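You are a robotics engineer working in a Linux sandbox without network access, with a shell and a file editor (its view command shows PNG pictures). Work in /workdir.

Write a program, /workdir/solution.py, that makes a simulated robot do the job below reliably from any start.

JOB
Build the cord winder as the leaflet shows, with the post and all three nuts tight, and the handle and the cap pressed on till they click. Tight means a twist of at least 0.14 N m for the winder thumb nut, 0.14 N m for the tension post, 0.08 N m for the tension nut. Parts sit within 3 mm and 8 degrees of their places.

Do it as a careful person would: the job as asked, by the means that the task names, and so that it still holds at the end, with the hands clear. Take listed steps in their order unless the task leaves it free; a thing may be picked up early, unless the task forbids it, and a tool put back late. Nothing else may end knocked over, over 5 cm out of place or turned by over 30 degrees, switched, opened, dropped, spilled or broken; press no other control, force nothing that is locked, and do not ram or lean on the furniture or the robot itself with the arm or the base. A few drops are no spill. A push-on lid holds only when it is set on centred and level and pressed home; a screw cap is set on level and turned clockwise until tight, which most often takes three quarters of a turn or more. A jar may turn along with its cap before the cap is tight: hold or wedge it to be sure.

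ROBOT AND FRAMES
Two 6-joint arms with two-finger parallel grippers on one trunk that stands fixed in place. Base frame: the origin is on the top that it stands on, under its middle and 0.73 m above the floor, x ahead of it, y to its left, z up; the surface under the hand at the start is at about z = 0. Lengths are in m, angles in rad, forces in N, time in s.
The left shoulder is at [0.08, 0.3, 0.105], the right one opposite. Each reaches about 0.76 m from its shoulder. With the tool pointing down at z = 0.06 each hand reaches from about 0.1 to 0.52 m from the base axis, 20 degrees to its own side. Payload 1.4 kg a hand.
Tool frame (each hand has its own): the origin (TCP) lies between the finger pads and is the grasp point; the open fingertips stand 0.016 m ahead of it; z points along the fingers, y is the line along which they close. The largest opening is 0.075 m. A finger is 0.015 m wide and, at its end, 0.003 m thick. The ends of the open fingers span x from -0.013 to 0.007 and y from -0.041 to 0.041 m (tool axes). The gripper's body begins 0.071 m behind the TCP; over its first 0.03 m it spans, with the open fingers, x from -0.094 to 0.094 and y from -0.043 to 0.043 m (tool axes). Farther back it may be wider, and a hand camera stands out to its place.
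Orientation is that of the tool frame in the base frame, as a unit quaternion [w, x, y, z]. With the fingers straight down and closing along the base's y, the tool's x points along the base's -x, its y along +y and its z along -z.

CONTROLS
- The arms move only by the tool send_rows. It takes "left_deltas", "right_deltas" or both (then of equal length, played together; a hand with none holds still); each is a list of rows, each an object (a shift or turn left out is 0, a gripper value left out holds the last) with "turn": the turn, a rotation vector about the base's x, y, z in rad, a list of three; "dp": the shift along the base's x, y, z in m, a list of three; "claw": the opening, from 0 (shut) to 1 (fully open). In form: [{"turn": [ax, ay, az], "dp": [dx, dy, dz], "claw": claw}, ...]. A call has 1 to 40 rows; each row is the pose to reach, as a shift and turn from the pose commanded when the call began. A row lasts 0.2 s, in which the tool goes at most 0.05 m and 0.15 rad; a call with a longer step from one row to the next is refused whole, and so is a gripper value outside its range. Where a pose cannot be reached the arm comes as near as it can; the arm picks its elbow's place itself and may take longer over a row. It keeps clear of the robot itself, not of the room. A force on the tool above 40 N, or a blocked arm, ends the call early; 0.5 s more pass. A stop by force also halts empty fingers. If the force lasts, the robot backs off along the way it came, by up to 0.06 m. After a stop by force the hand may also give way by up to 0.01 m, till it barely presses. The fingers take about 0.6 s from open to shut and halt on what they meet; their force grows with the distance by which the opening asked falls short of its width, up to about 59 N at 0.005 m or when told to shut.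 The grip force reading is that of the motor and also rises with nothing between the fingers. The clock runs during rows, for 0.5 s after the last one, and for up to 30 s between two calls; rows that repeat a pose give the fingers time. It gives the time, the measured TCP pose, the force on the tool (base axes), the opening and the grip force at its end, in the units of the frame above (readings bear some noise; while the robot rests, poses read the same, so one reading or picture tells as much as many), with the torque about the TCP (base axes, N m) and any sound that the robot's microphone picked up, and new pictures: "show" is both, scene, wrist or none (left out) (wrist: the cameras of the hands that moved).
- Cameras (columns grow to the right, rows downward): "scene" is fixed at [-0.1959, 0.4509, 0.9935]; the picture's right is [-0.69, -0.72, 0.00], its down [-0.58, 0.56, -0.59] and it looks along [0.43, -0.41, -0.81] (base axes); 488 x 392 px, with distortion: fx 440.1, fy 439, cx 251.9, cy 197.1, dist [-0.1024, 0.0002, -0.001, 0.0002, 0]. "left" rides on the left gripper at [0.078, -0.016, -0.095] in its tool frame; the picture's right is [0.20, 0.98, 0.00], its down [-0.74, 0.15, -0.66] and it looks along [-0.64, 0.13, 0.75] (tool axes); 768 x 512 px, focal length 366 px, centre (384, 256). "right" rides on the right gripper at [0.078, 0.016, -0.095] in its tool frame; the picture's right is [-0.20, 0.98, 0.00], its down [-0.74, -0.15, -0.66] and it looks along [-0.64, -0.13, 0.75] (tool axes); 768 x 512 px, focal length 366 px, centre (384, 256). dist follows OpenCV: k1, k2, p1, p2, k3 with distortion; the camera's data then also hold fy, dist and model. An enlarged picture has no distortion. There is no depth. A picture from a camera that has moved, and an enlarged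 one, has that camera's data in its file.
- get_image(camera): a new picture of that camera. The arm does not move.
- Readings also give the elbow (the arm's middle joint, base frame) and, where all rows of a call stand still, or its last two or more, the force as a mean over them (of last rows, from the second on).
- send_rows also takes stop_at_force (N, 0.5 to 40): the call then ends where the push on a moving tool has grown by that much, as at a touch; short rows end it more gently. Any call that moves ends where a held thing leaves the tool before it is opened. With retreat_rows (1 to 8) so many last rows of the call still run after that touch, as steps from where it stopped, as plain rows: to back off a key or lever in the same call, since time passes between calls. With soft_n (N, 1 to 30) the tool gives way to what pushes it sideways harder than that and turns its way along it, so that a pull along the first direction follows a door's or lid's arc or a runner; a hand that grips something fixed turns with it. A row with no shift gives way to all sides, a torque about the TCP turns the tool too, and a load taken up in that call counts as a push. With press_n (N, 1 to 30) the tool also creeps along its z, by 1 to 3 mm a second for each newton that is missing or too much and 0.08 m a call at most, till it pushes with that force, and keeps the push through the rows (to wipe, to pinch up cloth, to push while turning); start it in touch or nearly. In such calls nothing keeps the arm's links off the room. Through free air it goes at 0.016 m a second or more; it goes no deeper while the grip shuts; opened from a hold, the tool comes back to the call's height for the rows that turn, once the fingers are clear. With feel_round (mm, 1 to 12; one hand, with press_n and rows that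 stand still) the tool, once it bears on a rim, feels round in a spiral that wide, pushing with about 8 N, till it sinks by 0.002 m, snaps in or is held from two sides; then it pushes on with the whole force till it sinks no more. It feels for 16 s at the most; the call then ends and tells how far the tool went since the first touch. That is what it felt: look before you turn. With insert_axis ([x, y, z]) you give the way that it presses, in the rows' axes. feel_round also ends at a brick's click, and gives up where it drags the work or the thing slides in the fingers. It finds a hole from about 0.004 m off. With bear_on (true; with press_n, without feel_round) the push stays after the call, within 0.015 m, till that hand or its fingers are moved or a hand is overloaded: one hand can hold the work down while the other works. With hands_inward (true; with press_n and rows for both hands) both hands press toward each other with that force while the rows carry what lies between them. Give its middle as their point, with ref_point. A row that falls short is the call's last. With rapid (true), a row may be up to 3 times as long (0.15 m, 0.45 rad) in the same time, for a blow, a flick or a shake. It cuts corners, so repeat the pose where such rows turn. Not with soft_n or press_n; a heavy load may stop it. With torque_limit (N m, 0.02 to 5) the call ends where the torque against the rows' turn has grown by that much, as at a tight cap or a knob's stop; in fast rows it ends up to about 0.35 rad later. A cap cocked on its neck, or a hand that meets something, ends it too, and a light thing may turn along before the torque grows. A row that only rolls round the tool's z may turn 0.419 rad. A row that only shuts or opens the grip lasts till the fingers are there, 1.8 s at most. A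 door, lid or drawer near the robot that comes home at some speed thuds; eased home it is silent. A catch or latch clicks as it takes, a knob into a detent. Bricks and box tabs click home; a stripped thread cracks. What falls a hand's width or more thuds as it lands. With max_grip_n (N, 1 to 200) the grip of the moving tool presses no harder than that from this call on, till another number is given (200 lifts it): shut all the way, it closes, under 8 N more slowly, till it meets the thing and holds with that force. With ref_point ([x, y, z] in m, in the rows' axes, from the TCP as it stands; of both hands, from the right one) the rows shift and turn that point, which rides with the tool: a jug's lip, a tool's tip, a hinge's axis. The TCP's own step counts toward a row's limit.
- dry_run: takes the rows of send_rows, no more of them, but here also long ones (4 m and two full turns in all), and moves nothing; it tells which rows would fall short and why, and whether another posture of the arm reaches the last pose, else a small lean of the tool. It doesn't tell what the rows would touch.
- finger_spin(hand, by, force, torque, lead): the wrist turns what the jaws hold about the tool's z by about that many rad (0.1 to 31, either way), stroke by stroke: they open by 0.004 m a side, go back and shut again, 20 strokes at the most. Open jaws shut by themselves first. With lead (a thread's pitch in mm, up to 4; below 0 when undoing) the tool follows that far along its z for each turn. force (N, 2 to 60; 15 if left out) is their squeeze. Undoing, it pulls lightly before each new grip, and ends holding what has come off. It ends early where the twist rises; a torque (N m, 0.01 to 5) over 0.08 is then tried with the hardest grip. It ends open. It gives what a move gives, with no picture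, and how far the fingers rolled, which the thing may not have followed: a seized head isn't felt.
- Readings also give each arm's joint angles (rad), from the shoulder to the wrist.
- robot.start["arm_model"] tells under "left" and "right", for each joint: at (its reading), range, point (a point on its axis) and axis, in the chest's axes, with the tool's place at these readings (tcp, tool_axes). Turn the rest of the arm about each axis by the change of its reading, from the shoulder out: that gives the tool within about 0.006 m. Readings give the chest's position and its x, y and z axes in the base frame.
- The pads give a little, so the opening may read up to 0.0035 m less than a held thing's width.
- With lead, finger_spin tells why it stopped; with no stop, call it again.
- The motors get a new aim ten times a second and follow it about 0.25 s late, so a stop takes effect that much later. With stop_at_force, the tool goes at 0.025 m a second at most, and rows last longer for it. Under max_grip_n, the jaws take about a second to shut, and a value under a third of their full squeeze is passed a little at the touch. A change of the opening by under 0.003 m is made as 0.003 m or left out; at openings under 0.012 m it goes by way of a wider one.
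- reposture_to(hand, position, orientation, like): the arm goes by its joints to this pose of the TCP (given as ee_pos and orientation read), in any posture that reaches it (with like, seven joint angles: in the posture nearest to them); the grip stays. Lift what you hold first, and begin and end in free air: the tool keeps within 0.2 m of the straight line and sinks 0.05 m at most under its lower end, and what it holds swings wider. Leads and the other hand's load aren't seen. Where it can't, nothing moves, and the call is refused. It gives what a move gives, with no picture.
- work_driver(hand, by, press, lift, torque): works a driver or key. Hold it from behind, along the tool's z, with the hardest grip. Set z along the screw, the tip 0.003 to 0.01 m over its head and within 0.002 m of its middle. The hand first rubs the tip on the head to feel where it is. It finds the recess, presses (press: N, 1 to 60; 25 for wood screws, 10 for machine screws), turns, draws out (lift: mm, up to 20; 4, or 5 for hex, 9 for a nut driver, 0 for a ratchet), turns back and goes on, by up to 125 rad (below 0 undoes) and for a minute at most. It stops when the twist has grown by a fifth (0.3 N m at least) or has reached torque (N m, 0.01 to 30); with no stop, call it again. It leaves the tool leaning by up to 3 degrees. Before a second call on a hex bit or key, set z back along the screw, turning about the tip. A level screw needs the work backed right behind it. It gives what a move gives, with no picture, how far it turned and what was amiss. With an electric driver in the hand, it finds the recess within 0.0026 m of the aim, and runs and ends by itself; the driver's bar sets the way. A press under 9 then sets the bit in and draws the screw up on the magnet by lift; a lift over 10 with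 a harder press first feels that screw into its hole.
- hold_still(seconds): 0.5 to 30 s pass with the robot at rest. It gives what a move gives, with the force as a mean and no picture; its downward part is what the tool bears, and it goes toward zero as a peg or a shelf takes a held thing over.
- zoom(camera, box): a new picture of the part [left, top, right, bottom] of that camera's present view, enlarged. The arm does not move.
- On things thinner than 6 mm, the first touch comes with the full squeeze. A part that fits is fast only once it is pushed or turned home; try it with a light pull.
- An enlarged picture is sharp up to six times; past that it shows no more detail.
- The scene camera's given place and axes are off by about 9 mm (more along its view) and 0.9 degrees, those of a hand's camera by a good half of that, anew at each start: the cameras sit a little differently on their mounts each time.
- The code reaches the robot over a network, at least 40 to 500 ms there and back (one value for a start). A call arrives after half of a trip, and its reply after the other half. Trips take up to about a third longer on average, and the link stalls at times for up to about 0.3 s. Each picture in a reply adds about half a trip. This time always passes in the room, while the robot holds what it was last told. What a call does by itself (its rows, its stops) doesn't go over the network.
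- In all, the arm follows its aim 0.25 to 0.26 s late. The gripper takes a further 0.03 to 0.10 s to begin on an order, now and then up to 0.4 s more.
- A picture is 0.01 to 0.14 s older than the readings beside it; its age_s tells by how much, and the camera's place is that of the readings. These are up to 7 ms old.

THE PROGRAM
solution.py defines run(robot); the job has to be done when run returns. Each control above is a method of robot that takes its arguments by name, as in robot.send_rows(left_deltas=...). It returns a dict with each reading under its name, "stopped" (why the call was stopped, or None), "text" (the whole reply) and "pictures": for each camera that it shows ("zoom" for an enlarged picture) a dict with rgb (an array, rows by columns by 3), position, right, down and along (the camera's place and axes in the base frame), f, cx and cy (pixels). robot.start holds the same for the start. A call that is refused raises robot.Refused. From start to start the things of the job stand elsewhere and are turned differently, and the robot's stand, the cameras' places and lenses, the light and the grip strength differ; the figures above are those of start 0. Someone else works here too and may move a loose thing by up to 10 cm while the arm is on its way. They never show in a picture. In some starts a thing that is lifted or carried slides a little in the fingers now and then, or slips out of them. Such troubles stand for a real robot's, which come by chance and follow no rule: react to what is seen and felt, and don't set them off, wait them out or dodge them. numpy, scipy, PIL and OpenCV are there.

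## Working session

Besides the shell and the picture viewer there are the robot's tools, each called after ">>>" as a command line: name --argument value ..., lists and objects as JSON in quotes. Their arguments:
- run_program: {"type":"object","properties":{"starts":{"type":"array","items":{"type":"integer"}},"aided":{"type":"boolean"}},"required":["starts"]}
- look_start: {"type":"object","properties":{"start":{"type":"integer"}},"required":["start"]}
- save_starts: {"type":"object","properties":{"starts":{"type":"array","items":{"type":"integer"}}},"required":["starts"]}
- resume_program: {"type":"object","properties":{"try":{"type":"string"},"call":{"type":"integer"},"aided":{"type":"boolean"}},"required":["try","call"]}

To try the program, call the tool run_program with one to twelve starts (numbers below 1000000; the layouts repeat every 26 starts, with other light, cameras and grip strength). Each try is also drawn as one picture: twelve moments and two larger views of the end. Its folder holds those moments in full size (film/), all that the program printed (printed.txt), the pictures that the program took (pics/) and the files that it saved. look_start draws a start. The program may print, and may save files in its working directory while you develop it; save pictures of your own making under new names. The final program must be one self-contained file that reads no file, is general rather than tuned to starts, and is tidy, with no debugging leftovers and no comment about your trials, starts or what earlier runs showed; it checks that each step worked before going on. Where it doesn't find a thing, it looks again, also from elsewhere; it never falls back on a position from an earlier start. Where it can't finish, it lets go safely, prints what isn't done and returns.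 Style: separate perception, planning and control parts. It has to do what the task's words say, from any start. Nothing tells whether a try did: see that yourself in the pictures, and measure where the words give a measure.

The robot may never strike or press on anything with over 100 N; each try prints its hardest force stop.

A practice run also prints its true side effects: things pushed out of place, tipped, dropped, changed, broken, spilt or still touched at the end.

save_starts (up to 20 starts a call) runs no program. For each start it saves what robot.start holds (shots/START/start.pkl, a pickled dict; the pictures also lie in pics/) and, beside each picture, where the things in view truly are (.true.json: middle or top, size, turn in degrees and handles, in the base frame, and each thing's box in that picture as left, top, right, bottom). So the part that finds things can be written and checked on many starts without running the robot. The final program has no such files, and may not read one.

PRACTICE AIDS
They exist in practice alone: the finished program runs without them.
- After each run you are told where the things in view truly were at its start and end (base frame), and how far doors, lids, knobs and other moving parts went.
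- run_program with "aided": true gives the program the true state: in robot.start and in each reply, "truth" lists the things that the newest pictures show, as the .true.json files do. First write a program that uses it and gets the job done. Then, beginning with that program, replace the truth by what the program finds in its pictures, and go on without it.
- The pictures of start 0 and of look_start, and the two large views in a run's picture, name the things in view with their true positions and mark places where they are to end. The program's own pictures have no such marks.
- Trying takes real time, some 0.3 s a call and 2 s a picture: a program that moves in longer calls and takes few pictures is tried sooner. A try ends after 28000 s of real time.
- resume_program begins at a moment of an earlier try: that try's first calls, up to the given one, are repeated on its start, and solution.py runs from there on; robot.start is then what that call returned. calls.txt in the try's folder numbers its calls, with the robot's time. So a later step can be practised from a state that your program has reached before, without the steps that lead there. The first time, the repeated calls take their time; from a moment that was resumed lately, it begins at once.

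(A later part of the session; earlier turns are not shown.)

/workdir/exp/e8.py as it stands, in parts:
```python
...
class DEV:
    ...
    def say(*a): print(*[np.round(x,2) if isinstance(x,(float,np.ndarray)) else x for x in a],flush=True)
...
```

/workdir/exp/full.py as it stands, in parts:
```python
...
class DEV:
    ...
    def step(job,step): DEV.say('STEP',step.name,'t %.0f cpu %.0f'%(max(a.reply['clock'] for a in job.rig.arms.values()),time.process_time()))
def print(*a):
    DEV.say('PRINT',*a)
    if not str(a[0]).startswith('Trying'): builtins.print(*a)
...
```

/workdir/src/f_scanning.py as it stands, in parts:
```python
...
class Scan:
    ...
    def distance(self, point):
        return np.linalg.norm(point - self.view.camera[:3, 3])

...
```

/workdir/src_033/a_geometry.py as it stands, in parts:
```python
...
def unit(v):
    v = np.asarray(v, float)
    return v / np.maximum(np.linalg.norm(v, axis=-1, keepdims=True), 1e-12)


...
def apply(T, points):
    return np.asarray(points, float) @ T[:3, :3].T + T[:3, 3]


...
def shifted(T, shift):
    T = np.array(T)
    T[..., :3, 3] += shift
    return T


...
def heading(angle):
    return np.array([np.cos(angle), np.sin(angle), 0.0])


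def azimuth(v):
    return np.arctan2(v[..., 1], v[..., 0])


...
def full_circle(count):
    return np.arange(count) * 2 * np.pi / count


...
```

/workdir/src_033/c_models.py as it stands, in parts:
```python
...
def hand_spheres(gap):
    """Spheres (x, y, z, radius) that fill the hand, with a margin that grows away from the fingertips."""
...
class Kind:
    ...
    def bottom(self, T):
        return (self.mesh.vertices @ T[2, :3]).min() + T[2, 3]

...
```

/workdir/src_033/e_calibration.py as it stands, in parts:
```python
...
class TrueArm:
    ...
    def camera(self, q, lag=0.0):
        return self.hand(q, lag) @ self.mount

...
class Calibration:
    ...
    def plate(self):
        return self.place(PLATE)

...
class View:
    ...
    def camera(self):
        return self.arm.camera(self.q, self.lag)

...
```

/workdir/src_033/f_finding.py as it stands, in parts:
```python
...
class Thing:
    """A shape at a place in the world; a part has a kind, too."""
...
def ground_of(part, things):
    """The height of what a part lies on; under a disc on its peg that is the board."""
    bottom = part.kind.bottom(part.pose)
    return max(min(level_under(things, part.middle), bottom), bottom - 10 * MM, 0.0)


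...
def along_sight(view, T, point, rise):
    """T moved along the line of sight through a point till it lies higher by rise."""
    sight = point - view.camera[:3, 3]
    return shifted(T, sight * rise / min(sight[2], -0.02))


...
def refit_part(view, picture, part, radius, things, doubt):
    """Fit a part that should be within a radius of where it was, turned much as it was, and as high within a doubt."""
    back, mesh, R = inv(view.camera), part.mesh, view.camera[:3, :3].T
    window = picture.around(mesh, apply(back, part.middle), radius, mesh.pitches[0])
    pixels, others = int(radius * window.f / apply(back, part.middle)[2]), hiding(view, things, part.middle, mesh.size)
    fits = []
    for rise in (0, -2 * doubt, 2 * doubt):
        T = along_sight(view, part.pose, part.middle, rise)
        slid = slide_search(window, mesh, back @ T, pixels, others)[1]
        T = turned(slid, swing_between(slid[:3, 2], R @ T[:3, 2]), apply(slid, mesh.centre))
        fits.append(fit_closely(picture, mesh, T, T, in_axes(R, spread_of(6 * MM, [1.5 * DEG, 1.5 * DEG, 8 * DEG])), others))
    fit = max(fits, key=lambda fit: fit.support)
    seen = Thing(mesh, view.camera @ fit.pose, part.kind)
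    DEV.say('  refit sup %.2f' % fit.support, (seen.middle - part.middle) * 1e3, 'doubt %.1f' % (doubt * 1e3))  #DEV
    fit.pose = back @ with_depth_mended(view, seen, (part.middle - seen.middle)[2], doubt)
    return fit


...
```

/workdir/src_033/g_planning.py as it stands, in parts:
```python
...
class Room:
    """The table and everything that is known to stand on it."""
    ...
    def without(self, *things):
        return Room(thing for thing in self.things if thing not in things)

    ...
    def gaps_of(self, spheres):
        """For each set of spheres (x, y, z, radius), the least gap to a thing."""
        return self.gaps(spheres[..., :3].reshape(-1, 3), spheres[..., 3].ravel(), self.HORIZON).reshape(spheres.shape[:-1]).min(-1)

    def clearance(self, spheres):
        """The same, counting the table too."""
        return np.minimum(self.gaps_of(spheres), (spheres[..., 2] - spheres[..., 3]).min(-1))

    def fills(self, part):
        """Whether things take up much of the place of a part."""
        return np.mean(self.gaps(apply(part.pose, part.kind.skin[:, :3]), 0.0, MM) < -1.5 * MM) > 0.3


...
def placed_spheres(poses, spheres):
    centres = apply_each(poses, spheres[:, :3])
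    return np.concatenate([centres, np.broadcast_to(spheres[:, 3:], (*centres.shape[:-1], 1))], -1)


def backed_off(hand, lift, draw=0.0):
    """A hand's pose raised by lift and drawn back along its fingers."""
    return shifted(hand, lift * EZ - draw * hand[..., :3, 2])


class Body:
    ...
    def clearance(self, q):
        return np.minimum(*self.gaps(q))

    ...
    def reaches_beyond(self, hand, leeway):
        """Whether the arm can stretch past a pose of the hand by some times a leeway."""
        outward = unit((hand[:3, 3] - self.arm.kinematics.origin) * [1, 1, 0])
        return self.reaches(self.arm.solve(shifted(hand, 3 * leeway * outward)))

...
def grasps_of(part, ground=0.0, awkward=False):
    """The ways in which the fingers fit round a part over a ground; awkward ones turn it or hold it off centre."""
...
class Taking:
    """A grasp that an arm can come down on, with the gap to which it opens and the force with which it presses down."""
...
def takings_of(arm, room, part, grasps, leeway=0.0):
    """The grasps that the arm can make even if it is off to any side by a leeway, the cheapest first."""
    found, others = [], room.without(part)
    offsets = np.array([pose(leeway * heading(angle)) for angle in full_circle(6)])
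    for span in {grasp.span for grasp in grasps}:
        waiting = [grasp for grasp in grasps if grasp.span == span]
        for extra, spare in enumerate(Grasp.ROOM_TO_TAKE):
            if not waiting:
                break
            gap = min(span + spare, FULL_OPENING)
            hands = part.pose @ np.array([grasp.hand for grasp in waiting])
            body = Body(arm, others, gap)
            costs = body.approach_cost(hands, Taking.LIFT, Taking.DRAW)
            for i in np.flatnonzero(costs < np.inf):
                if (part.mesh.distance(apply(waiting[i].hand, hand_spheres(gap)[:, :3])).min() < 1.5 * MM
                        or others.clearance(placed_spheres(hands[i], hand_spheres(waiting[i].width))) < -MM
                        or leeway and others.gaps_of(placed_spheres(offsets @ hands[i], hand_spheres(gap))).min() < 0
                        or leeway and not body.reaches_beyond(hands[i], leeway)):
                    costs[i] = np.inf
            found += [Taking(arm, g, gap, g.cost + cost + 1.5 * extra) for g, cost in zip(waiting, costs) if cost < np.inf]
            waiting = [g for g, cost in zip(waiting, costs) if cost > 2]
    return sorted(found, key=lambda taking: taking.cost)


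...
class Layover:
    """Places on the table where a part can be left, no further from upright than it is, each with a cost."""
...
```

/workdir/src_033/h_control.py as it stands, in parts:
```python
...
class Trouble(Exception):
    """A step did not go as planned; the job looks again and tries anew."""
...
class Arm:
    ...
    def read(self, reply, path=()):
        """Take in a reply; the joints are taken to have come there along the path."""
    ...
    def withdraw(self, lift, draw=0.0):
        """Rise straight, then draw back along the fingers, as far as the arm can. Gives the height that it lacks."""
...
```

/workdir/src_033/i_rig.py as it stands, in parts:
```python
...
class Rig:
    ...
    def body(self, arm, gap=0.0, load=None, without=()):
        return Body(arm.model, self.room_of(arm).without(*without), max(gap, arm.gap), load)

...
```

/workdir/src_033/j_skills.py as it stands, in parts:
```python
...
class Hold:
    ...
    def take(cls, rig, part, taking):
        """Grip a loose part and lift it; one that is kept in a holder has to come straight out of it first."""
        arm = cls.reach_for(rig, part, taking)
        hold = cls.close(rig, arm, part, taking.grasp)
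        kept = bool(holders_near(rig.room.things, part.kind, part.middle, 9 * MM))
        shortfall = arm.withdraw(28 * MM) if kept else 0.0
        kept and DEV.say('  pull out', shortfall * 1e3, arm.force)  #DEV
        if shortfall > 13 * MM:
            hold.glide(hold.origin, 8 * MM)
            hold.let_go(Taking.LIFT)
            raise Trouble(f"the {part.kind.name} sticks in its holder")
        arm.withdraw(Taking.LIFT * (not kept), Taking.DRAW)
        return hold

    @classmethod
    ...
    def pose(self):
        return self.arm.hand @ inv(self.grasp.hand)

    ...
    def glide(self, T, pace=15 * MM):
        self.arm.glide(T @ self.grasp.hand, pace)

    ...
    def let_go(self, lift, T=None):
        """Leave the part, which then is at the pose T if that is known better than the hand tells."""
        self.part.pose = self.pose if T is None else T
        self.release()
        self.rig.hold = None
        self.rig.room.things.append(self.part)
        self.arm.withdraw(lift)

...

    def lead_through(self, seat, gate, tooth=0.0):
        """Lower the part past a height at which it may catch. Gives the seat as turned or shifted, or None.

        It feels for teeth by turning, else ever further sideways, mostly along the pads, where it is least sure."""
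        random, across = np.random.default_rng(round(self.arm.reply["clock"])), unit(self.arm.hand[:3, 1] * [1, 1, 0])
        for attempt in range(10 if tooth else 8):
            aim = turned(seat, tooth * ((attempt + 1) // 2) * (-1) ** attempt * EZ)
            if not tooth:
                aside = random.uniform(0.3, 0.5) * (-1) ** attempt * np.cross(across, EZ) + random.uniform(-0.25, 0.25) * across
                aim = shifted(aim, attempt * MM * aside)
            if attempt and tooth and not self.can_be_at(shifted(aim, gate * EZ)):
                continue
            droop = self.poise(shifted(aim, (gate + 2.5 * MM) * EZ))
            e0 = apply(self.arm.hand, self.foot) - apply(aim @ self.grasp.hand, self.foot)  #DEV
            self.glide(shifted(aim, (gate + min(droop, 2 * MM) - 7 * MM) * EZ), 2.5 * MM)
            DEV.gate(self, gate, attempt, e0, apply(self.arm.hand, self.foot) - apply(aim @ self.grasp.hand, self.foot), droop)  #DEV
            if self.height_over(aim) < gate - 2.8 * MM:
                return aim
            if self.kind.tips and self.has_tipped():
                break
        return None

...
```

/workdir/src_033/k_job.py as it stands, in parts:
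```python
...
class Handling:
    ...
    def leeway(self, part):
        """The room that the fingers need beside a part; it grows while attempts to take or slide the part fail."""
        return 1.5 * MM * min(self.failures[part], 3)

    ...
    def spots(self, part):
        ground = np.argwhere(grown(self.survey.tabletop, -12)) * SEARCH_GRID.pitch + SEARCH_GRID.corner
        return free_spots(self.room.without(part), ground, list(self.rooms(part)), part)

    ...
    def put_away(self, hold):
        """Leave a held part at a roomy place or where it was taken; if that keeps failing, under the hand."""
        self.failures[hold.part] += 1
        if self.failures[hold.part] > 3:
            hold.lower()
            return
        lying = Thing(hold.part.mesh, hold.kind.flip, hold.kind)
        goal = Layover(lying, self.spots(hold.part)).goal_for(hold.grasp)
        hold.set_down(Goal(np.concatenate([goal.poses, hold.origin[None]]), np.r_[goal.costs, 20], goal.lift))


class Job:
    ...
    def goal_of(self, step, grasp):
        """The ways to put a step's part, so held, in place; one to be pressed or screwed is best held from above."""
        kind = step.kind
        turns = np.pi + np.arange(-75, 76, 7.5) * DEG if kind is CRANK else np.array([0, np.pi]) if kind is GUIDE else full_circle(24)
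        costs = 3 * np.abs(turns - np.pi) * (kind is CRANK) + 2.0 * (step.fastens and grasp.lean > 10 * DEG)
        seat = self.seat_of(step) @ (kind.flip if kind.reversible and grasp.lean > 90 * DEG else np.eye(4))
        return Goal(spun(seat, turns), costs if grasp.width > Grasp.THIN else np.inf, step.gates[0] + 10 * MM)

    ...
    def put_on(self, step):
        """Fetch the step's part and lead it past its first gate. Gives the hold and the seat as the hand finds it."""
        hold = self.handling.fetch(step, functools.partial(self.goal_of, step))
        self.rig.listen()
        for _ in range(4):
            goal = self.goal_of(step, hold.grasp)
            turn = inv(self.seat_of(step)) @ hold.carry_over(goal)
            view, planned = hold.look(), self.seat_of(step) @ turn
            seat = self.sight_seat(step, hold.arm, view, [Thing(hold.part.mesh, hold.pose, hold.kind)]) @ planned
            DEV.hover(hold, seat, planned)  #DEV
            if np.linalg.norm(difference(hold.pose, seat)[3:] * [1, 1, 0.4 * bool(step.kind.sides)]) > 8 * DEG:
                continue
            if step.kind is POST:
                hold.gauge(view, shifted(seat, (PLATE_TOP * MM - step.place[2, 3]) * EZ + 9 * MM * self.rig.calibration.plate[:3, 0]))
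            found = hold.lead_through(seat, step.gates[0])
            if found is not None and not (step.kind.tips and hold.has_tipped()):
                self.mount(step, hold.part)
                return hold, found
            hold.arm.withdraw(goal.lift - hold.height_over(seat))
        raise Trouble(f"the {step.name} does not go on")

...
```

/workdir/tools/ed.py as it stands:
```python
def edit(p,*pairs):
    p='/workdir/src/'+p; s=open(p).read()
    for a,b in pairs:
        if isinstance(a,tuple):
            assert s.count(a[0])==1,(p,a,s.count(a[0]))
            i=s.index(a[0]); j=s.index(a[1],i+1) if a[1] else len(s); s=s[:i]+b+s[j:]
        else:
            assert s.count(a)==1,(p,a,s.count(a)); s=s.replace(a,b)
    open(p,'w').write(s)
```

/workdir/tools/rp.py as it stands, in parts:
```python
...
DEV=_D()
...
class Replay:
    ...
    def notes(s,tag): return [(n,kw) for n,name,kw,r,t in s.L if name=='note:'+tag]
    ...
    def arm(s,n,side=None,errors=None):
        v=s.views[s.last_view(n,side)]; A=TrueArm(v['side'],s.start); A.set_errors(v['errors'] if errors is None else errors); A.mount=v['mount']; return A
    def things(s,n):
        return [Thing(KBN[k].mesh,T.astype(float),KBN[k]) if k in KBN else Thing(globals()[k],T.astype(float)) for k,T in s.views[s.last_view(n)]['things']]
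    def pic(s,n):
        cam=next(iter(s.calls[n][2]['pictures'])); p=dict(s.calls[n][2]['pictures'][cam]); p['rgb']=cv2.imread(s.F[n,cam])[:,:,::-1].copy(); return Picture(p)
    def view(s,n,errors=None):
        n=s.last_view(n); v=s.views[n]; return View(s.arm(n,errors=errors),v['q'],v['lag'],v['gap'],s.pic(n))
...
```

```bash
cd /workdir; cat > /tmp/e1.py <<'E'
exec(open('/workdir/tools/ed.py').read())
edit('g_planning.py',
('''or others.clearance(placed_spheres(hands[i], hand_spheres(waiting[i].width))) < -MM''',
 '''or others.clearance(placed_spheres(hands[i], hand_spheres(waiting[i].width - 4 * MM))) < -MM'''))
edit('j_skills.py',
('''        shortfall = arm.withdraw(28 * MM) if kept else 0.0
        kept and DEV.say('  pull out', shortfall * 1e3, arm.force)  #DEV
        if shortfall > 13 * MM:
            hold.glide(hold.origin, 8 * MM)
            hold.let_go(Taking.LIFT)
            raise Trouble(f"the {part.kind.name} sticks in its holder")
        arm.withdraw(Taking.LIFT * (not kept), Taking.DRAW)
        return hold
''','''        for lift, draw in [(28 * MM, 0.0), (0.0, Taking.DRAW)] if kept else [(Taking.LIFT, Taking.DRAW)]:
            shortfall = arm.withdraw(lift, draw)
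            DEV.say('  pull out', shortfall * 1e3, arm.force)  #DEV
            if shortfall > 13 * MM:
                hold.glide(hold.origin, 8 * MM)
                hold.let_go(Taking.LIFT)
                raise Trouble(f"the {part.kind.name} does not come away")
        return hold
'''),
('''    def lead_through(self, seat, gate, tooth=0.0):''','''    def lead_through(self, seat, gate, tooth=0.0, stride=MM):'''),
('''aim = shifted(aim, attempt * MM * aside)''','''aim = shifted(aim, attempt * aside)'''),
('''                aside = random.uniform(0.3, 0.5) * (-1) ** attempt * np.cross(across, EZ) + random.uniform(-0.25, 0.25) * across
''','''                aside = random.uniform(0.3, 0.5) * (-1) ** attempt * stride * np.cross(across, EZ) + random.uniform(-0.25, 0.25) * MM * across
'''))
edit('k_job.py',
('''        for _ in range(4):
            goal = self.goal_of(step, hold.grasp)''','''        for stride in (1, 2, 3, 1.5, 2.5, 3.5) if step.kind is GUIDE else (1, 1, 1, 1):
            goal = self.goal_of(step, hold.grasp)'''),
('''hold.lead_through(seat, step.gates[0])''','''hold.lead_through(seat, step.gates[0], stride=stride * MM)'''),
('''Layover(lying, self.spots(hold.part)).goal_for''','''Layover(lying, self.spots(hold.part), shaky=True).goal_for'''))
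edit('f_finding.py',
('''    fits = []
    for rise in (0, -2 * doubt, 2 * doubt):
        T = along_sight(view, part.pose, part.middle, rise)
''','''    fits, sight = [], unit(part.middle - view.camera[:3, 3])
    steepness = min(abs(sight[2]) / 0.6, 1)
    for rise in (0, -2 * doubt * steepness, 2 * doubt * steepness):
        T = along_sight(view, part.pose, part.middle, rise)
'''))
E
python /tmp/e1.py; cat > /tmp/s231f.py <<'E'
exec(open('/workdir/tools/rp.py').read())
print([r[2,2].round(2) for r in GUIDE.rests])
import os
for run in '033_start192 033_start198 033_start201 033_start203 033_start205 034_start183 034_start189 035_start231 035_start232'.split():
    R=Replay(run); n,kw=[x for x in R.notes('refit') if x[1]['kind']=='cord guide'][0]
    v=R.view(n,kw['errors']); part=Thing(GUIDE.mesh,kw['pose'].astype(float),GUIDE); th=[t for t in R.things(n) if t.kind is not GUIDE]
    f=refit_part(v,R.pic(n),part,13*MM,th,1.9*MM); s=unit(part.middle-v.camera[:3,3])
    o=[apply(v.camera@T,GUIDE.mesh.centre)-part.middle for T in(kw['fit'][0],f.pose)]
    print(run,'old along %.1f'%(o[0]@s*1e3),o[0]*1e3,'%.2f'%kw['fit'][1],'new %.1f'%(o[1]@s*1e3),o[1]*1e3,'%.2f'%f.support)
R=Replay('035_start225'); th=R.things(118); p=[t for t in th if t.kind is SPRING][0]
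for side in('left','right'):
    tk=takings_of(R.arm(118,side),Room(th).without(p),p,grasps_of(p,ground_of(p,th))); print(side,len(tk),[(round(t.grasp.lean/DEG),round(t.cost,1),round(np.degrees(azimuth((p.pose@t.grasp.hand)[:3,2])))) for t in tk[:6]])
E
python /tmp/s231f.py
```

```text
[np.float64(1.0), np.float64(0.0), np.float64(0.0), np.float64(0.0), np.float64(0.0)]
033_start192 old along 12.2 [13.3  7.5  6.3] 0.85 new 12.1 [13.3  7.5  6.4] 0.86
033_start198 old along 6.4 [ 5.1  3.6 -1.6] 0.99 new 4.2 [ 3.2  2.5 -1.3] 0.99
033_start201 old along -0.5 [-0.3 -0.1  1.1] 0.97 new -0.3 [-0.1  0.1  1. ] 0.97
033_start203 old along 3.0 [ 2.5  1.7 -0.3] 0.99 new 3.0 [ 2.5  1.7 -0.3] 0.99
033_start205 old along 2.4 [ 1.1  2.5 -0.5] 1.00 new 2.4 [ 1.1  2.5 -0.5] 1.00
034_start183 old along 1.7 [ 1.3  1.2 -0.3] 1.00 new 1.7 [ 1.3  1.2 -0.3] 1.00
034_start189 old along 22.5 [20.   9.8 -3.7] 0.90 new 1.5 [1.6 0.7 2. ] 0.90
035_start231 old along 7.9 [ 6.5  4.7 -0.5] 0.99 new 4.6 [ 3.9  2.7 -0.4] 0.99
035_start232 old along 0.1 [0.5 0.4 0.9] 0.95 new 0.6 [0.9 0.3 0.7] 0.98
left 9 [(8, np.float64(3.4), 31), (16, np.float64(3.9), 30), (24, np.float64(3.9), -105), (32, np.float64(4.0), -120), (16, np.float64(4.3), -106), (24, np.float64(4.5), -120)]
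right 9 [(41, np.float64(1.1), 45), (45, np.float64(1.2), 45), (50, np.float64(1.4), 45), (37, np.float64(2.2), 45), (32, np.float64(2.8), 60), (37, np.float64(2.9), 30)]
```

```bash
cd /workdir; cat > /tmp/e1.py <<'E'
exec(open('/workdir/tools/ed.py').read())
edit('g_planning.py',
('''    offsets = np.array([pose(leeway * heading(angle)) for angle in full_circle(6)])
    for span in''','''    for span in'''),
('''                if (part.mesh.distance(apply(waiting[i].hand, hand_spheres(gap)[:, :3])).min() < 1.5 * MM
                        or others.clearance(placed_spheres(hands[i], hand_spheres(waiting[i].width - 4 * MM))) < -MM
                        or leeway and others.gaps_of(placed_spheres(offsets @ hands[i], hand_spheres(gap))).min() < 0
                        or leeway and not body.reaches_beyond(hands[i], leeway)):
                    costs[i] = np.inf
''','''                squeezed = hand_spheres(waiting[i].width - 4 * MM)
                if (part.mesh.distance(apply(waiting[i].hand, hand_spheres(gap)[:, :3])).min() < 1.5 * MM
                        or others.clearance(placed_spheres(hands[i], squeezed)) < -MM
                        or leeway and others.hems_in(hands[i], hand_spheres(gap), leeway)
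                        or leeway and not body.reaches_beyond(hands[i], leeway)):
                    costs[i] = np.inf
                elif others.hems_in(hands[i], squeezed, 3 * MM + leeway):
                    costs[i] += 5
'''),
('''    def fills(self, part):
''','''    def hems_in(self, hand, spheres, leeway):
        """Whether the spheres of a hand meet a thing if the hand is off to some side by a leeway."""
        hands = np.array([shifted(hand, leeway * heading(angle)) for angle in full_circle(6)])
        return self.gaps_of(placed_spheres(hands, spheres)).min() < 0

    def fills(self, part):
'''))
E
python /tmp/e1.py; cat > /tmp/s231g.py <<'E'
exec(open('/workdir/tools/rp.py').read())
R=Replay('035_start225'); th=R.things(118)
for kind in (SPRING,THUMB_NUT,IDLER):
  p=[t for t in th if t.kind is kind][0]
  for side in('left','right'):
    gs=grasps_of(p,ground_of(p,th)); t0=time.time()
    tk=takings_of(R.arm(118,side),Room(th).without(p),p,gs); print(side,'%.2fs'%(time.time()-t0),len(tk),[(round(t.grasp.lean/DEG),float(round(t.cost,1)),round(np.degrees(azimuth((p.pose@t.grasp.hand)[:3,2])))) for t in tk[:9]])
print(len(hand_spheres(0.01)))
# retakes on the finished winder
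R=Replay('035_start216')
for n,kw in R.notes('check')[:0]: pass
import re
steps=[(int(l.split()[0]),l) for l in open(R.run+'/log.txt') if ' STEP ' in l]
for (n,l),step in zip(steps[1:]+[(1030,'')],STEPS):
    th=R.things(n+4); plate=[t for t in th if t.mesh is PLATE][0]
    c=[t for t in th if t.kind is step.kind]
    if not c: continue
    tgt=(plate.pose@step.place)[:3,3]; p=min(c,key=lambda t:np.linalg.norm(t.pose[:3,3]-tgt))
    gs=[g for g in grasps_of(p,p.kind.bottom(p.pose)-5*MM*(p.kind is DISC)) if g.lean<10*DEG or not step.fastens]
    tk=takings_of(R.arm(n,'left'),Room(th).without(p),p,gs); print(step.name,len(tk),[(round(t.grasp.lean/DEG),float(round(t.cost,1))) for t in tk[:3]])
E
python /tmp/s231g.py
```

```text
left 0.18s 9 [(8, 8.4, 31), (16, 8.9, 30), (24, 8.9, -105), (32, 9.0, -120), (16, 9.3, -106), (24, 9.5, -120), (0, 10.0, 174), (8, 10.9, 31), (16, 11.5, 30)]
right 0.18s 13 [(41, 6.1, 45), (45, 6.2, 45), (50, 6.4, 45), (37, 7.2, 45), (32, 7.8, 60), (37, 7.9, 30), (32, 8.3, 45), (41, 8.3, 45), (37, 8.3, 45)]
left 0.06s 8 [(41, 1.3, -45), (41, 1.3, -30), (45, 1.3, -45), (45, 1.3, -30), (37, 1.4, -45), (41, 1.4, -15), (37, 1.4, -30), (37, 1.8, -15)]
right 0.24s 56 [(24, 0.8, 15), (24, 0.8, 30), (24, 0.8, 0), (24, 0.8, 45), (32, 0.8, 30), (32, 0.8, 45), (24, 0.9, 61), (24, 0.9, 91), (32, 0.9, 60)]
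left 0.63s 212 [(8, 0.5, 150), (0, 0.5, 17), (16, 0.5, 150), (8, 0.6, 165), (8, 0.6, -165), (8, 0.6, -30), (16, 0.6, 135), (0, 0.6, 17), (16, 0.6, 165)]
right 0.56s 169 [(8, 0.4, 165), (0, 0.4, 17), (0, 0.5, 17), (0, 0.5, 17), (16, 0.5, 165), (0, 0.5, 17), (8, 0.5, 180), (16, 0.5, 120), (8, 0.5, -165)]
195
reel pinion 785 [(8, 5.4), (8, 5.4), (8, 5.4)]
idler gear 150 [(0, 0.3), (0, 0.3), (0, 0.3)]
crank wheel 26 [(0, 0.3), (8, 0.3), (8, 0.3)]
crank handle 51 [(8, 0.3), (8, 0.3), (8, 0.3)]
idler cap 28 [(0, 0.3), (0, 0.3), (8, 0.3)]
thumb nut on the crank wheel 51 [(8, 0.3), (8, 0.3), (8, 0.3)]
drive flange 322 [(0, 0.3), (0, 0.3), (0, 0.3)]
reel core 196 [(8, 0.3), (8, 0.3), (8, 0.3)]
top flange 197 [(8, 0.4), (8, 0.4), (8, 0.4)]
thumb nut on the reel 43 [(8, 0.5), (8, 0.5), (8, 0.5)]
tension post 39 [(8, 0.3), (0, 0.3), (0, 0.3)]
lower tension disc 116 [(8, 0.3), (0, 0.4), (8, 0.4)]
upper tension disc 50 [(180, 0.4), (180, 0.4), (180, 0.5)]
tension spring 291 [(8, 5.4), (8, 5.4), (8, 5.4)]
cord guide 30 [(8, 0.4), (16, 0.4), (0, 0.5)]
tension nut 39 [(8, 0.4), (8, 0.4), (8, 0.4)]
```

```bash
cd /workdir; cat > /tmp/e1.py <<'E'
exec(open('/workdir/tools/ed.py').read())
edit('g_planning.py',('others.hems_in(hands[i], squeezed, 3 * MM + leeway)','others.hems_in(backed_off(hands[i], 3 * MM), squeezed, 3 * MM + leeway)'))
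E
python /tmp/e1.py; python /tmp/s231g.py | head -2; python -c "exec(open('/workdir/solution.py').read())"
```

```text
left 0.18s 9 [(8, 8.4, 31), (16, 8.9, 30), (24, 8.9, -105), (32, 9.0, -120), (16, 9.3, -106), (24, 9.5, -120), (0, 10.0, 174), (8, 10.9, 31), (16, 11.5, 30)]
right 0.18s 13 [(41, 6.1, 45), (45, 6.2, 45), (50, 6.4, 45), (37, 7.2, 45), (32, 7.8, 60), (37, 7.9, 30), (32, 8.3, 45), (41, 8.3, 45), (37, 8.3, 45)]
```

```bash
cd /workdir; cat > /tmp/e1.py <<'E'
exec(open('/workdir/tools/ed.py').read())
edit('g_planning.py',
('''                elif others.hems_in(backed_off(hands[i], 3 * MM), squeezed, 3 * MM + leeway):
                    costs[i] += 5
''','''                else:
                    costs[i] -= 2.5 * min(others.gap_when_off(backed_off(hands[i], 2 * MM), squeezed, 3 * MM), 0) / MM
'''),
('others.hems_in(hands[i], hand_spheres(gap), leeway)','others.gap_when_off(hands[i], hand_spheres(gap), leeway) < 0'),
('''    def hems_in(self, hand, spheres, leeway):
        """Whether the spheres of a hand meet a thing if the hand is off to some side by a leeway."""''',
'''    def gap_when_off(self, hand, spheres, leeway):
        """The least gap between a hand's spheres and a thing if the hand is off to some side by a leeway."""'''),
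('placed_spheres(hands, spheres)).min() < 0\n','placed_spheres(hands, spheres)).min()\n'))
E
python /tmp/e1.py; python /tmp/s231g.py | head -7; python -c "exec(open('/workdir/solution.py').read())"
```

```text
left 0.18s 9 [(8, 5.8, 31), (24, 6.8, -120), (16, 7.5, 30), (8, 8.3, 31), (16, 8.9, -106), (32, 9.1, -120), (16, 10.1, 30), (0, 10.8, 174), (24, 12.6, -105)]
right 0.18s 13 [(45, 3.9, 45), (50, 4.0, 45), (41, 4.3, 45), (32, 4.8, 60), (37, 6.0, 45), (45, 6.2, 45), (50, 6.2, 45), (41, 6.5, 45), (37, 7.1, 45)]
left 0.05s 8 [(41, 1.3, -45), (41, 1.3, -30), (45, 1.3, -45), (45, 1.3, -30), (37, 1.4, -45), (41, 1.4, -15), (37, 1.4, -30), (37, 1.8, -15)]
right 0.24s 56 [(24, 0.8, 15), (24, 0.8, 30), (24, 0.8, 0), (24, 0.8, 45), (32, 0.8, 30), (32, 0.8, 45), (24, 0.9, 61), (24, 0.9, 91), (32, 0.9, 60)]
left 0.65s 209 [(8, 0.5, 150), (0, 0.5, 17), (16, 0.5, 150), (8, 0.6, 165), (8, 0.6, -165), (8, 0.6, -30), (16, 0.6, 135), (0, 0.6, 17), (16, 0.6, 165)]
right 0.57s 167 [(8, 0.4, 165), (0, 0.4, 17), (0, 0.5, 17), (0, 0.5, 17), (16, 0.5, 165), (0, 0.5, 17), (8, 0.5, 180), (16, 0.5, 120), (8, 0.5, -165)]
195
```

>>> run_program --starts '[225,251,231,224,215,230,227,229]' --aided true

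```text
start 225: the program ran to its end; ended at 1866 s after 1037 calls; force stops 0; side effects: none; picture: runs/036_start225/film.png
truly, at the start (base frame, m): crank wheel middle [0.186, -0.134, 0.031], turned -96.0 degrees; idler gear middle [0.033, 0.126, 0.01], turned -82.0 degrees; reel pinion middle [0.106, -0.067, 0.035], turned 51.0 degrees; drive flange middle [0.697, -0.336, 0.006], turned -117.0 degrees; reel core middle [0.409, -0.175, 0.036], turned 157.0 degrees; top flange middle [0.693, -0.162, 0.006], turned -119.0 degrees; tension disc middle [0.494, -0.276, 0.02], turned -45.0 degrees; tension disc middle [0.54, -0.322, 0.023], turned -45.0 degrees; cord guide middle [0.666, -0.284, 0.041], turned -45.0 degrees; winder thumb nut middle [0.375, -0.262, 0.007], turned -14.0 degrees; crank handle middle [0.152, 0.158, 0.009], turned 48.0 degrees; winder thumb nut middle [0.524, -0.076, 0.007], turned -39.0 degrees; tension post middle [0.569, -0.426, 0.012], turned -68.0 degrees; tension nut middle [0.356, -0.315, 0.007], turned 22.0 degrees; winder parts board middle [0.56, -0.285, 0.013], turned -45.0 degrees; cord winder leaflet middle [0.534, 0.098, 0.133], turned -45.0 degrees
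truly, at the end (base frame, m): crank wheel middle [0.278, -0.025, 0.047], turned -40.0 degrees; idler gear middle [0.329, -0.074, 0.026], turned -149.0 degrees; reel pinion middle [0.358, -0.103, 0.051], turned -40.0 degrees; drive flange middle [0.358, -0.103, 0.036], turned -99.0 degrees; reel core middle [0.358, -0.104, 0.058], turned -159.0 degrees; top flange middle [0.358, -0.103, 0.08], turned -111.0 degrees; tension disc middle [0.401, -0.147, 0.049], turned 134.0 degrees; tension disc middle [0.401, -0.147, 0.054], turned 134.0 degrees; tension spring middle [0.401, -0.147, 0.059], turned -156.0 degrees; cord guide middle [0.433, -0.178, 0.031], turned -45.0 degrees; winder thumb nut middle [0.358, -0.103, 0.094], turned 76.0 degrees; idler cap middle [0.329, -0.075, 0.042], turned 2.0 degrees; crank handle middle [0.248, 0.0, 0.072], turned 173.0 degrees; winder thumb nut middle [0.286, -0.032, 0.062], turned 2.0 degrees; tension post middle [0.402, -0.147, 0.041], turned -123.0 degrees; tension nut middle [0.402, -0.147, 0.073], turned 56.0 degrees
The cord winder is built.
cpu 74 mem 231

start 251: the program ran to its end; ended at 1811 s after 1024 calls; force stops 0; side effects: none; picture: runs/036_start251/film.png
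truly, at the start (base frame, m): crank wheel middle [0.186, -0.134, 0.031], turned -96.0 degrees; idler gear middle [0.033, 0.126, 0.01], turned -82.0 degrees; reel pinion middle [0.106, -0.067, 0.035], turned 51.0 degrees; drive flange middle [0.697, -0.336, 0.006], turned -117.0 degrees; reel core middle [0.409, -0.175, 0.036], turned 157.0 degrees; top flange middle [0.693, -0.162, 0.006], turned -119.0 degrees; tension disc middle [0.494, -0.276, 0.02], turned -45.0 degrees; tension disc middle [0.54, -0.322, 0.023], turned -45.0 degrees; cord guide middle [0.666, -0.284, 0.041], turned -45.0 degrees; winder thumb nut middle [0.375, -0.262, 0.007], turned -14.0 degrees; crank handle middle [0.152, 0.158, 0.009], turned 48.0 degrees; winder thumb nut middle [0.524, -0.076, 0.007], turned -39.0 degrees; tension post middle [0.569, -0.426, 0.012], turned -68.0 degrees; tension nut middle [0.356, -0.315, 0.007], turned 22.0 degrees; winder parts board middle [0.56, -0.285, 0.013], turned -45.0 degrees; cord winder leaflet middle [0.534, 0.098, 0.133], turned -45.0 degrees
truly, at the end (base frame, m): crank wheel middle [0.278, -0.025, 0.047], turned -40.0 degrees; idler gear middle [0.329, -0.074, 0.026], turned -148.0 degrees; reel pinion middle [0.358, -0.103, 0.051], turned 79.0 degrees; drive flange middle [0.358, -0.103, 0.036], turned -104.0 degrees; reel core middle [0.358, -0.103, 0.058], turned 60.0 degrees; top flange middle [0.358, -0.103, 0.08], turned -102.0 degrees; tension disc middle [0.402, -0.147, 0.049], turned -17.0 degrees; tension disc middle [0.402, -0.147, 0.054], turned 133.0 degrees; tension spring middle [0.402, -0.146, 0.059], turned -23.0 degrees; cord guide middle [0.433, -0.178, 0.031], turned -45.0 degrees; winder thumb nut middle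 [0.358, -0.103, 0.094], turned -71.0 degrees; idler cap middle [0.329, -0.075, 0.042], turned 1.0 degrees; crank handle middle [0.249, 0.0, 0.072], turned 176.0 degrees; winder thumb nut middle [0.286, -0.032, 0.062], turned 2.0 degrees; tension post middle [0.402, -0.147, 0.041], turned -115.0 degrees; tension nut middle [0.402, -0.147, 0.073], turned 54.0 degrees
The cord winder is built.
cpu 74 mem 236

start 231: the program ran to its end; ended at 1941 s after 1079 calls; force stops 0; side effects: none; picture: runs/036_start231/film.png
truly, at the start (base frame, m): crank wheel middle [0.233, 0.147, 0.031], turned -179.0 degrees; idler gear middle [-0.001, 0.193, 0.01], turned 62.0 degrees; reel pinion middle [0.087, -0.096, 0.035], turned -92.0 degrees; drive flange middle [0.456, -0.078, 0.006], turned 129.0 degrees; reel core middle [0.24, -0.199, 0.022], turned 90.0 degrees; top flange middle [0.655, -0.434, 0.006], turned 105.0 degrees; tension disc middle [0.51, -0.258, 0.02], turned -45.0 degrees; tension disc middle [0.556, -0.304, 0.023], turned -45.0 degrees; tension spring middle [0.588, -0.392, 0.007], turned -125.0 degrees; cord guide middle [0.682, -0.267, 0.041], turned -45.0 degrees; winder thumb nut middle [0.393, -0.145, 0.021], turned 59.0 degrees; idler cap middle [0.314, 0.051, 0.006], turned -156.0 degrees; crank handle middle [0.102, -0.012, 0.009], turned 81.0 degrees; winder thumb nut middle [0.483, -0.136, 0.007], turned -56.0 degrees; tension post middle [0.576, -0.244, 0.021], turned -25.0 degrees; tension nut middle [0.711, -0.16, 0.007], turned -1.0 degrees
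truly, at the end (base frame, m): crank wheel middle [0.276, -0.034, 0.047], turned 9.0 degrees; idler gear middle [0.329, -0.074, 0.026], turned 15.0 degrees; reel pinion middle [0.358, -0.103, 0.051], turned -72.0 degrees; drive flange middle [0.358, -0.103, 0.036], turned 107.0 degrees; reel core middle [0.358, -0.103, 0.058], turned 148.0 degrees; top flange middle [0.358, -0.103, 0.08], turned 151.0 degrees; tension disc middle [0.402, -0.147, 0.049], turned -17.0 degrees; tension disc middle [0.402, -0.147, 0.054], turned -17.0 degrees; tension spring middle [0.401, -0.147, 0.059], turned -51.0 degrees; cord guide middle [0.433, -0.179, 0.031], turned -45.0 degrees; winder thumb nut middle [0.358, -0.103, 0.094], turned 57.0 degrees; idler cap middle [0.329, -0.075, 0.042], turned 173.0 degrees; crank handle middle [0.237, -0.04, 0.072], turned 173.0 degrees; winder thumb nut middle [0.286, -0.032, 0.062], turned -144.0 degrees; tension post middle [0.402, -0.147, 0.041], turned -78.0 degrees; tension nut middle [0.402, -0.147, 0.073], turned -41.0 degrees
The cord winder is built.
cpu 75 mem 220

start 224: the program ran to its end; ended at 2023 s after 1046 calls; force stops 0; side effects: none; picture: runs/036_start224/film.png
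truly, at the start (base frame, m): crank wheel middle [0.434, -0.03, 0.031], turned 138.0 degrees; reel pinion middle [0.263, 0.106, 0.035], turned 72.0 degrees; drive flange middle [0.656, -0.144, 0.006], turned -122.0 degrees; reel core middle [0.4, -0.246, 0.022], turned -88.0 degrees; top flange middle [0.778, -0.294, 0.006], turned 124.0 degrees; tension disc middle [0.479, -0.325, 0.02], turned -55.0 degrees; tension disc middle [0.517, -0.378, 0.023], turned -55.0 degrees; cord guide middle [0.647, -0.361, 0.041], turned -55.0 degrees; winder thumb nut middle [0.571, -0.364, 0.019], turned 64.0 degrees; idler cap middle [0.124, 0.16, 0.006], turned -19.0 degrees; crank handle middle [0.252, -0.235, 0.009], turned 50.0 degrees; winder thumb nut middle [0.499, -0.171, 0.007], turned -37.0 degrees; tension post middle [0.52, -0.1, 0.009], turned -89.0 degrees; tension nut middle [0.48, -0.408, 0.019], turned -179.0 degrees; winder parts board middle [0.543, -0.344, 0.013], turned -55.0 degrees; cord winder leaflet middle [0.525, 0.115, 0.133], turned -47.0 degrees
truly, at the end (base frame, m): crank wheel middle [0.279, -0.025, 0.047], turned -42.0 degrees; idler gear middle [0.329, -0.074, 0.026], turned 69.0 degrees; reel pinion middle [0.358, -0.103, 0.051], turned 47.0 degrees; drive flange middle [0.358, -0.103, 0.036], turned -133.0 degrees; reel core middle [0.358, -0.103, 0.058], turned -43.0 degrees; top flange middle [0.359, -0.103, 0.08], turned 139.0 degrees; tension disc middle [0.402, -0.147, 0.049], turned 116.0 degrees; tension disc middle [0.402, -0.147, 0.054], turned 124.0 degrees; tension spring middle [0.402, -0.147, 0.059], turned 163.0 degrees; cord guide middle [0.433, -0.178, 0.031], turned -45.0 degrees; winder thumb nut middle [0.358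, -0.103, 0.094], turned 113.0 degrees; idler cap middle [0.329, -0.075, 0.042], turned 173.0 degrees; crank handle middle [0.249, 0.001, 0.072], turned 69.0 degrees; winder thumb nut middle [0.286, -0.032, 0.062], turned 8.0 degrees; tension post middle [0.402, -0.147, 0.041], turned -77.0 degrees; tension nut middle [0.402, -0.147, 0.073], turned 76.0 degrees
The cord winder is built.
cpu 80 mem 219

start 215: the program ran to its end; ended at 4240 s after 1900 calls; force stops 0; side effects: none; picture: runs/036_start215/film.png
truly, at the start (base frame, m): crank wheel middle [0.446, -0.05, 0.031], turned -137.0 degrees; idler gear middle [0.161, 0.059, 0.01], turned -82.0 degrees; reel pinion middle [0.314, 0.075, 0.035], turned 172.0 degrees; drive flange middle [0.523, -0.459, 0.006], turned -98.0 degrees; reel core middle [0.569, -0.177, 0.022], turned 73.0 degrees; top flange middle [0.395, -0.249, 0.006], turned 95.0 degrees; tension disc middle [0.527, -0.292, 0.02], turned -53.0 degrees; tension disc middle [0.566, -0.344, 0.023], turned -53.0 degrees; tension spring middle [0.38, -0.327, 0.007], turned 138.0 degrees; cord guide middle [0.696, -0.323, 0.041], turned -53.0 degrees; winder thumb nut middle [0.491, -0.116, 0.007], turned 173.0 degrees; idler cap middle [0.266, 0.103, 0.006], turned -155.0 degrees; crank handle middle [0.119, 0.122, 0.009], turned -63.0 degrees; winder thumb nut middle [0.34, -0.299, 0.007], turned 158.0 degrees; tension post middle [0.391, -0.128, 0.023], turned 27.0 degrees; tension nut middle [0.266, -0.15, 0.007], turned -62.0 degrees
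truly, at the end (base frame, m): crank wheel middle [0.279, -0.025, 0.047], turned -44.0 degrees; idler gear middle [0.329, -0.075, 0.026], turned 89.0 degrees; reel pinion middle [0.358, -0.103, 0.051], turned 166.0 degrees; drive flange middle [0.357, -0.103, 0.036], turned -15.0 degrees; reel core middle [0.357, -0.103, 0.058], turned 98.0 degrees; top flange middle [0.357, -0.103, 0.08], turned 110.0 degrees; tension disc middle [0.402, -0.147, 0.049], turned 115.0 degrees; tension disc middle [0.402, -0.147, 0.054], turned -18.0 degrees; tension spring middle [0.16, -0.463, 0.005], turned -46.0 degrees; cord guide middle [0.696, -0.323, 0.041], turned -53.0 degrees; winder thumb nut middle [0.358, -0.103, 0.094], turned -64.0 degrees; idler cap middle [0.329, -0.075, 0.042], turned 22.0 degrees; crank handle middle [0.25, 0.002, 0.072], turned 50.0 degrees; winder thumb nut middle [0.286, -0.032, 0.062], turned -153.0 degrees; tension post middle [0.402, -0.147, 0.041], turned -97.0 degrees; tension nut middle [0.266, -0.15, 0.007], turned -62.0 degrees
Traceback (most recent call last):
  File "/workdir/src/h_control.py", line 94, in command
    reply = self.robot.send_rows(**{self.side + "_deltas": deltas}, **options)
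  File "/workdir/tools/dev.py", line 20, in call
    if s._n>1900 or time.time()-s._t>8000: raise RuntimeError("dev cap")
                                           ^^^^^^^^^^^^^^^^^^^^^^^^^^^^^
RuntimeError: dev cap
cpu 362 mem 255

start 230: the program ran to its end; ended at 1993 s after 1105 calls; force stops 0; side effects: none; picture: runs/036_start230/film.png
truly, at the start (base frame, m): crank wheel middle [0.093, 0.092, 0.031], turned -167.0 degrees; idler gear middle [0.242, 0.055, 0.01], turned -134.0 degrees; reel pinion middle [0.269, 0.17, 0.035], turned 38.0 degrees; drive flange middle [0.491, -0.197, 0.006], turned -41.0 degrees; top flange middle [0.242, -0.403, 0.006], turned 146.0 degrees; tension disc middle [0.497, -0.32, 0.02], turned -46.0 degrees; tension disc middle [0.542, -0.367, 0.023], turned -46.0 degrees; tension spring middle [0.453, -0.438, 0.007], turned -28.0 degrees; cord guide middle [0.668, -0.33, 0.041], turned -46.0 degrees; winder thumb nut middle [0.538, -0.534, 0.007], turned 7.0 degrees; idler cap middle [-0.067, -0.033, 0.006], turned 41.0 degrees; crank handle middle [0.323, -0.045, 0.009], turned -10.0 degrees; winder thumb nut middle [0.443, -0.287, 0.012], turned -136.0 degrees; tension post middle [0.288, -0.138, 0.023], turned 22.0 degrees; tension nut middle [0.638, -0.489, 0.007], turned 7.0 degrees; winder parts board middle [0.563, -0.329, 0.013], turned -46.0 degrees
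truly, at the end (base frame, m): crank wheel middle [0.278, -0.096, 0.047], turned -38.0 degrees; idler gear middle [0.33, -0.145, 0.026], turned 29.0 degrees; reel pinion middle [0.357, -0.174, 0.051], turned -7.0 degrees; drive flange middle [0.357, -0.174, 0.036], turned 110.0 degrees; reel core middle [0.357, -0.174, 0.058], turned -125.0 degrees; top flange middle [0.357, -0.173, 0.08], turned 12.0 degrees; tension disc middle [0.402, -0.218, 0.049], turned 118.0 degrees; tension disc middle [0.402, -0.218, 0.054], turned 118.0 degrees; tension spring middle [0.401, -0.217, 0.059], turned 1.0 degrees; cord guide middle [0.433, -0.249, 0.031], turned -45.0 degrees; winder thumb nut middle [0.286, -0.103, 0.062], turned 100.0 degrees; idler cap middle [0.329, -0.145, 0.042], turned -2.0 degrees; crank handle middle [0.247, -0.072, 0.072], turned -168.0 degrees; winder thumb nut middle [0.358, -0.174, 0.094], turned 33.0 degrees; tension post middle [0.402, -0.218, 0.041], turned -84.0 degrees; tension nut middle [0.402, -0.218, 0.073], turned 33.0 degrees
The cord winder is built.
cpu 85 mem 244

start 227: the program ran to its end; ended at 2543 s after 1277 calls; force stops 0; side effects: none; picture: runs/036_start227/film.png
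truly, at the start (base frame, m): crank wheel middle [0.07, -0.097, 0.031], turned 62.0 degrees; idler gear middle [0.248, 0.084, 0.01], turned -150.0 degrees; reel pinion middle [0.189, -0.138, 0.035], turned -93.0 degrees; drive flange middle [0.417, -0.035, 0.006], turned 7.0 degrees; reel core middle [0.469, -0.196, 0.022], turned 135.0 degrees; top flange middle [0.268, -0.163, 0.006], turned -29.0 degrees; tension disc middle [0.515, -0.282, 0.02], turned -47.0 degrees; tension disc middle [0.559, -0.33, 0.023], turned -47.0 degrees; cord guide middle [0.686, -0.296, 0.041], turned -47.0 degrees; winder thumb nut middle [0.452, -0.101, 0.007], turned 2.0 degrees; idler cap middle [0.132, 0.178, 0.006], turned -85.0 degrees; crank handle middle [0.173, 0.019, 0.009], turned 89.0 degrees; winder thumb nut middle [0.475, -0.361, 0.009], turned -122.0 degrees; tension post middle [0.481, -0.091, 0.009], turned -11.0 degrees; tension nut middle [0.296, -0.236, 0.007], turned -174.0 degrees; winder parts board middle [0.581, -0.293, 0.013], turned -47.0 degrees
truly, at the end (base frame, m): crank wheel middle [0.278, -0.025, 0.047], turned -39.0 degrees; idler gear middle [0.33, -0.074, 0.026], turned 29.0 degrees; reel pinion middle [0.358, -0.103, 0.051], turned -38.0 degrees; drive flange middle [0.358, -0.104, 0.036], turned -158.0 degrees; reel core middle [0.358, -0.104, 0.058], turned 164.0 degrees; top flange middle [0.357, -0.103, 0.08], turned 0.0 degrees; tension disc middle [0.402, -0.147, 0.049], turned 134.0 degrees; tension disc middle [0.402, -0.147, 0.054], turned -3.0 degrees; tension spring middle [0.402, -0.148, 0.059], turned 112.0 degrees; cord guide middle [0.433, -0.178, 0.031], turned -45.0 degrees; winder thumb nut middle [0.358, -0.103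, 0.094], turned 23.0 degrees; idler cap middle [0.329, -0.075, 0.042], turned 92.0 degrees; crank handle middle [0.248, -0.001, 0.072], turned -180.0 degrees; winder thumb nut middle [0.286, -0.032, 0.062], turned 174.0 degrees; tension post middle [0.402, -0.147, 0.041], turned -83.0 degrees; tension nut middle [0.402, -0.147, 0.073], turned -149.0 degrees
The cord winder is built.
cpu 126 mem 239

start 229: the program ran to its end; ended at 2098 s after 1144 calls; force stops 0; side effects: none; picture: runs/036_start229/film.png
truly, at the start (base frame, m): crank wheel middle [0.238, 0.137, 0.031], turned 149.0 degrees; idler gear middle [0.403, 0.042, 0.01], turned 44.0 degrees; reel pinion middle [0.113, 0.021, 0.035], turned 142.0 degrees; drive flange middle [0.658, -0.414, 0.006], turned -18.0 degrees; reel core middle [0.33, -0.121, 0.036], turned -148.0 degrees; top flange middle [0.275, -0.188, 0.006], turned -42.0 degrees; tension disc middle [0.494, -0.276, 0.02], turned -45.0 degrees; tension disc middle [0.54, -0.322, 0.023], turned -45.0 degrees; tension spring middle [0.397, -0.323, 0.007], turned 111.0 degrees; cord guide middle [0.666, -0.284, 0.041], turned -45.0 degrees; winder thumb nut middle [0.454, -0.221, 0.007], turned -74.0 degrees; idler cap middle [0.069, 0.128, 0.006], turned -84.0 degrees; crank handle middle [0.231, -0.082, 0.009], turned -79.0 degrees; winder thumb nut middle [0.497, -0.419, 0.007], turned -175.0 degrees; tension post middle [0.375, -0.155, 0.023], turned -125.0 degrees; tension nut middle [0.695, -0.134, 0.007], turned -62.0 degrees
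truly, at the end (base frame, m): crank wheel middle [0.279, -0.024, 0.047], turned -47.0 degrees; idler gear middle [0.329, -0.074, 0.026], turned -103.0 degrees; reel pinion middle [0.357, -0.103, 0.051], turned 94.0 degrees; drive flange middle [0.357, -0.104, 0.036], turned 95.0 degrees; reel core middle [0.357, -0.104, 0.058], turned -147.0 degrees; top flange middle [0.357, -0.103, 0.08], turned 46.0 degrees; tension disc middle [0.402, -0.147, 0.049], turned -31.0 degrees; tension disc middle [0.402, -0.147, 0.054], turned -14.0 degrees; tension spring middle [0.402, -0.147, 0.059], turned 119.0 degrees; cord guide middle [0.433, -0.179, 0.031], turned -45.0 degrees; winder thumb nut middle [0.358, -0.103, 0.094], turned 33.0 degrees; idler cap middle [0.329, -0.075, 0.042], turned 60.0 degrees; crank handle middle [0.253, 0.005, 0.072], turned -166.0 degrees; winder thumb nut middle [0.286, -0.032, 0.062], turned -113.0 degrees; tension post middle [0.402, -0.147, 0.041], turned -81.0 degrees; tension nut middle [0.402, -0.147, 0.073], turned -75.0 degrees
The cord winder is built.
cpu 78 mem 220
```

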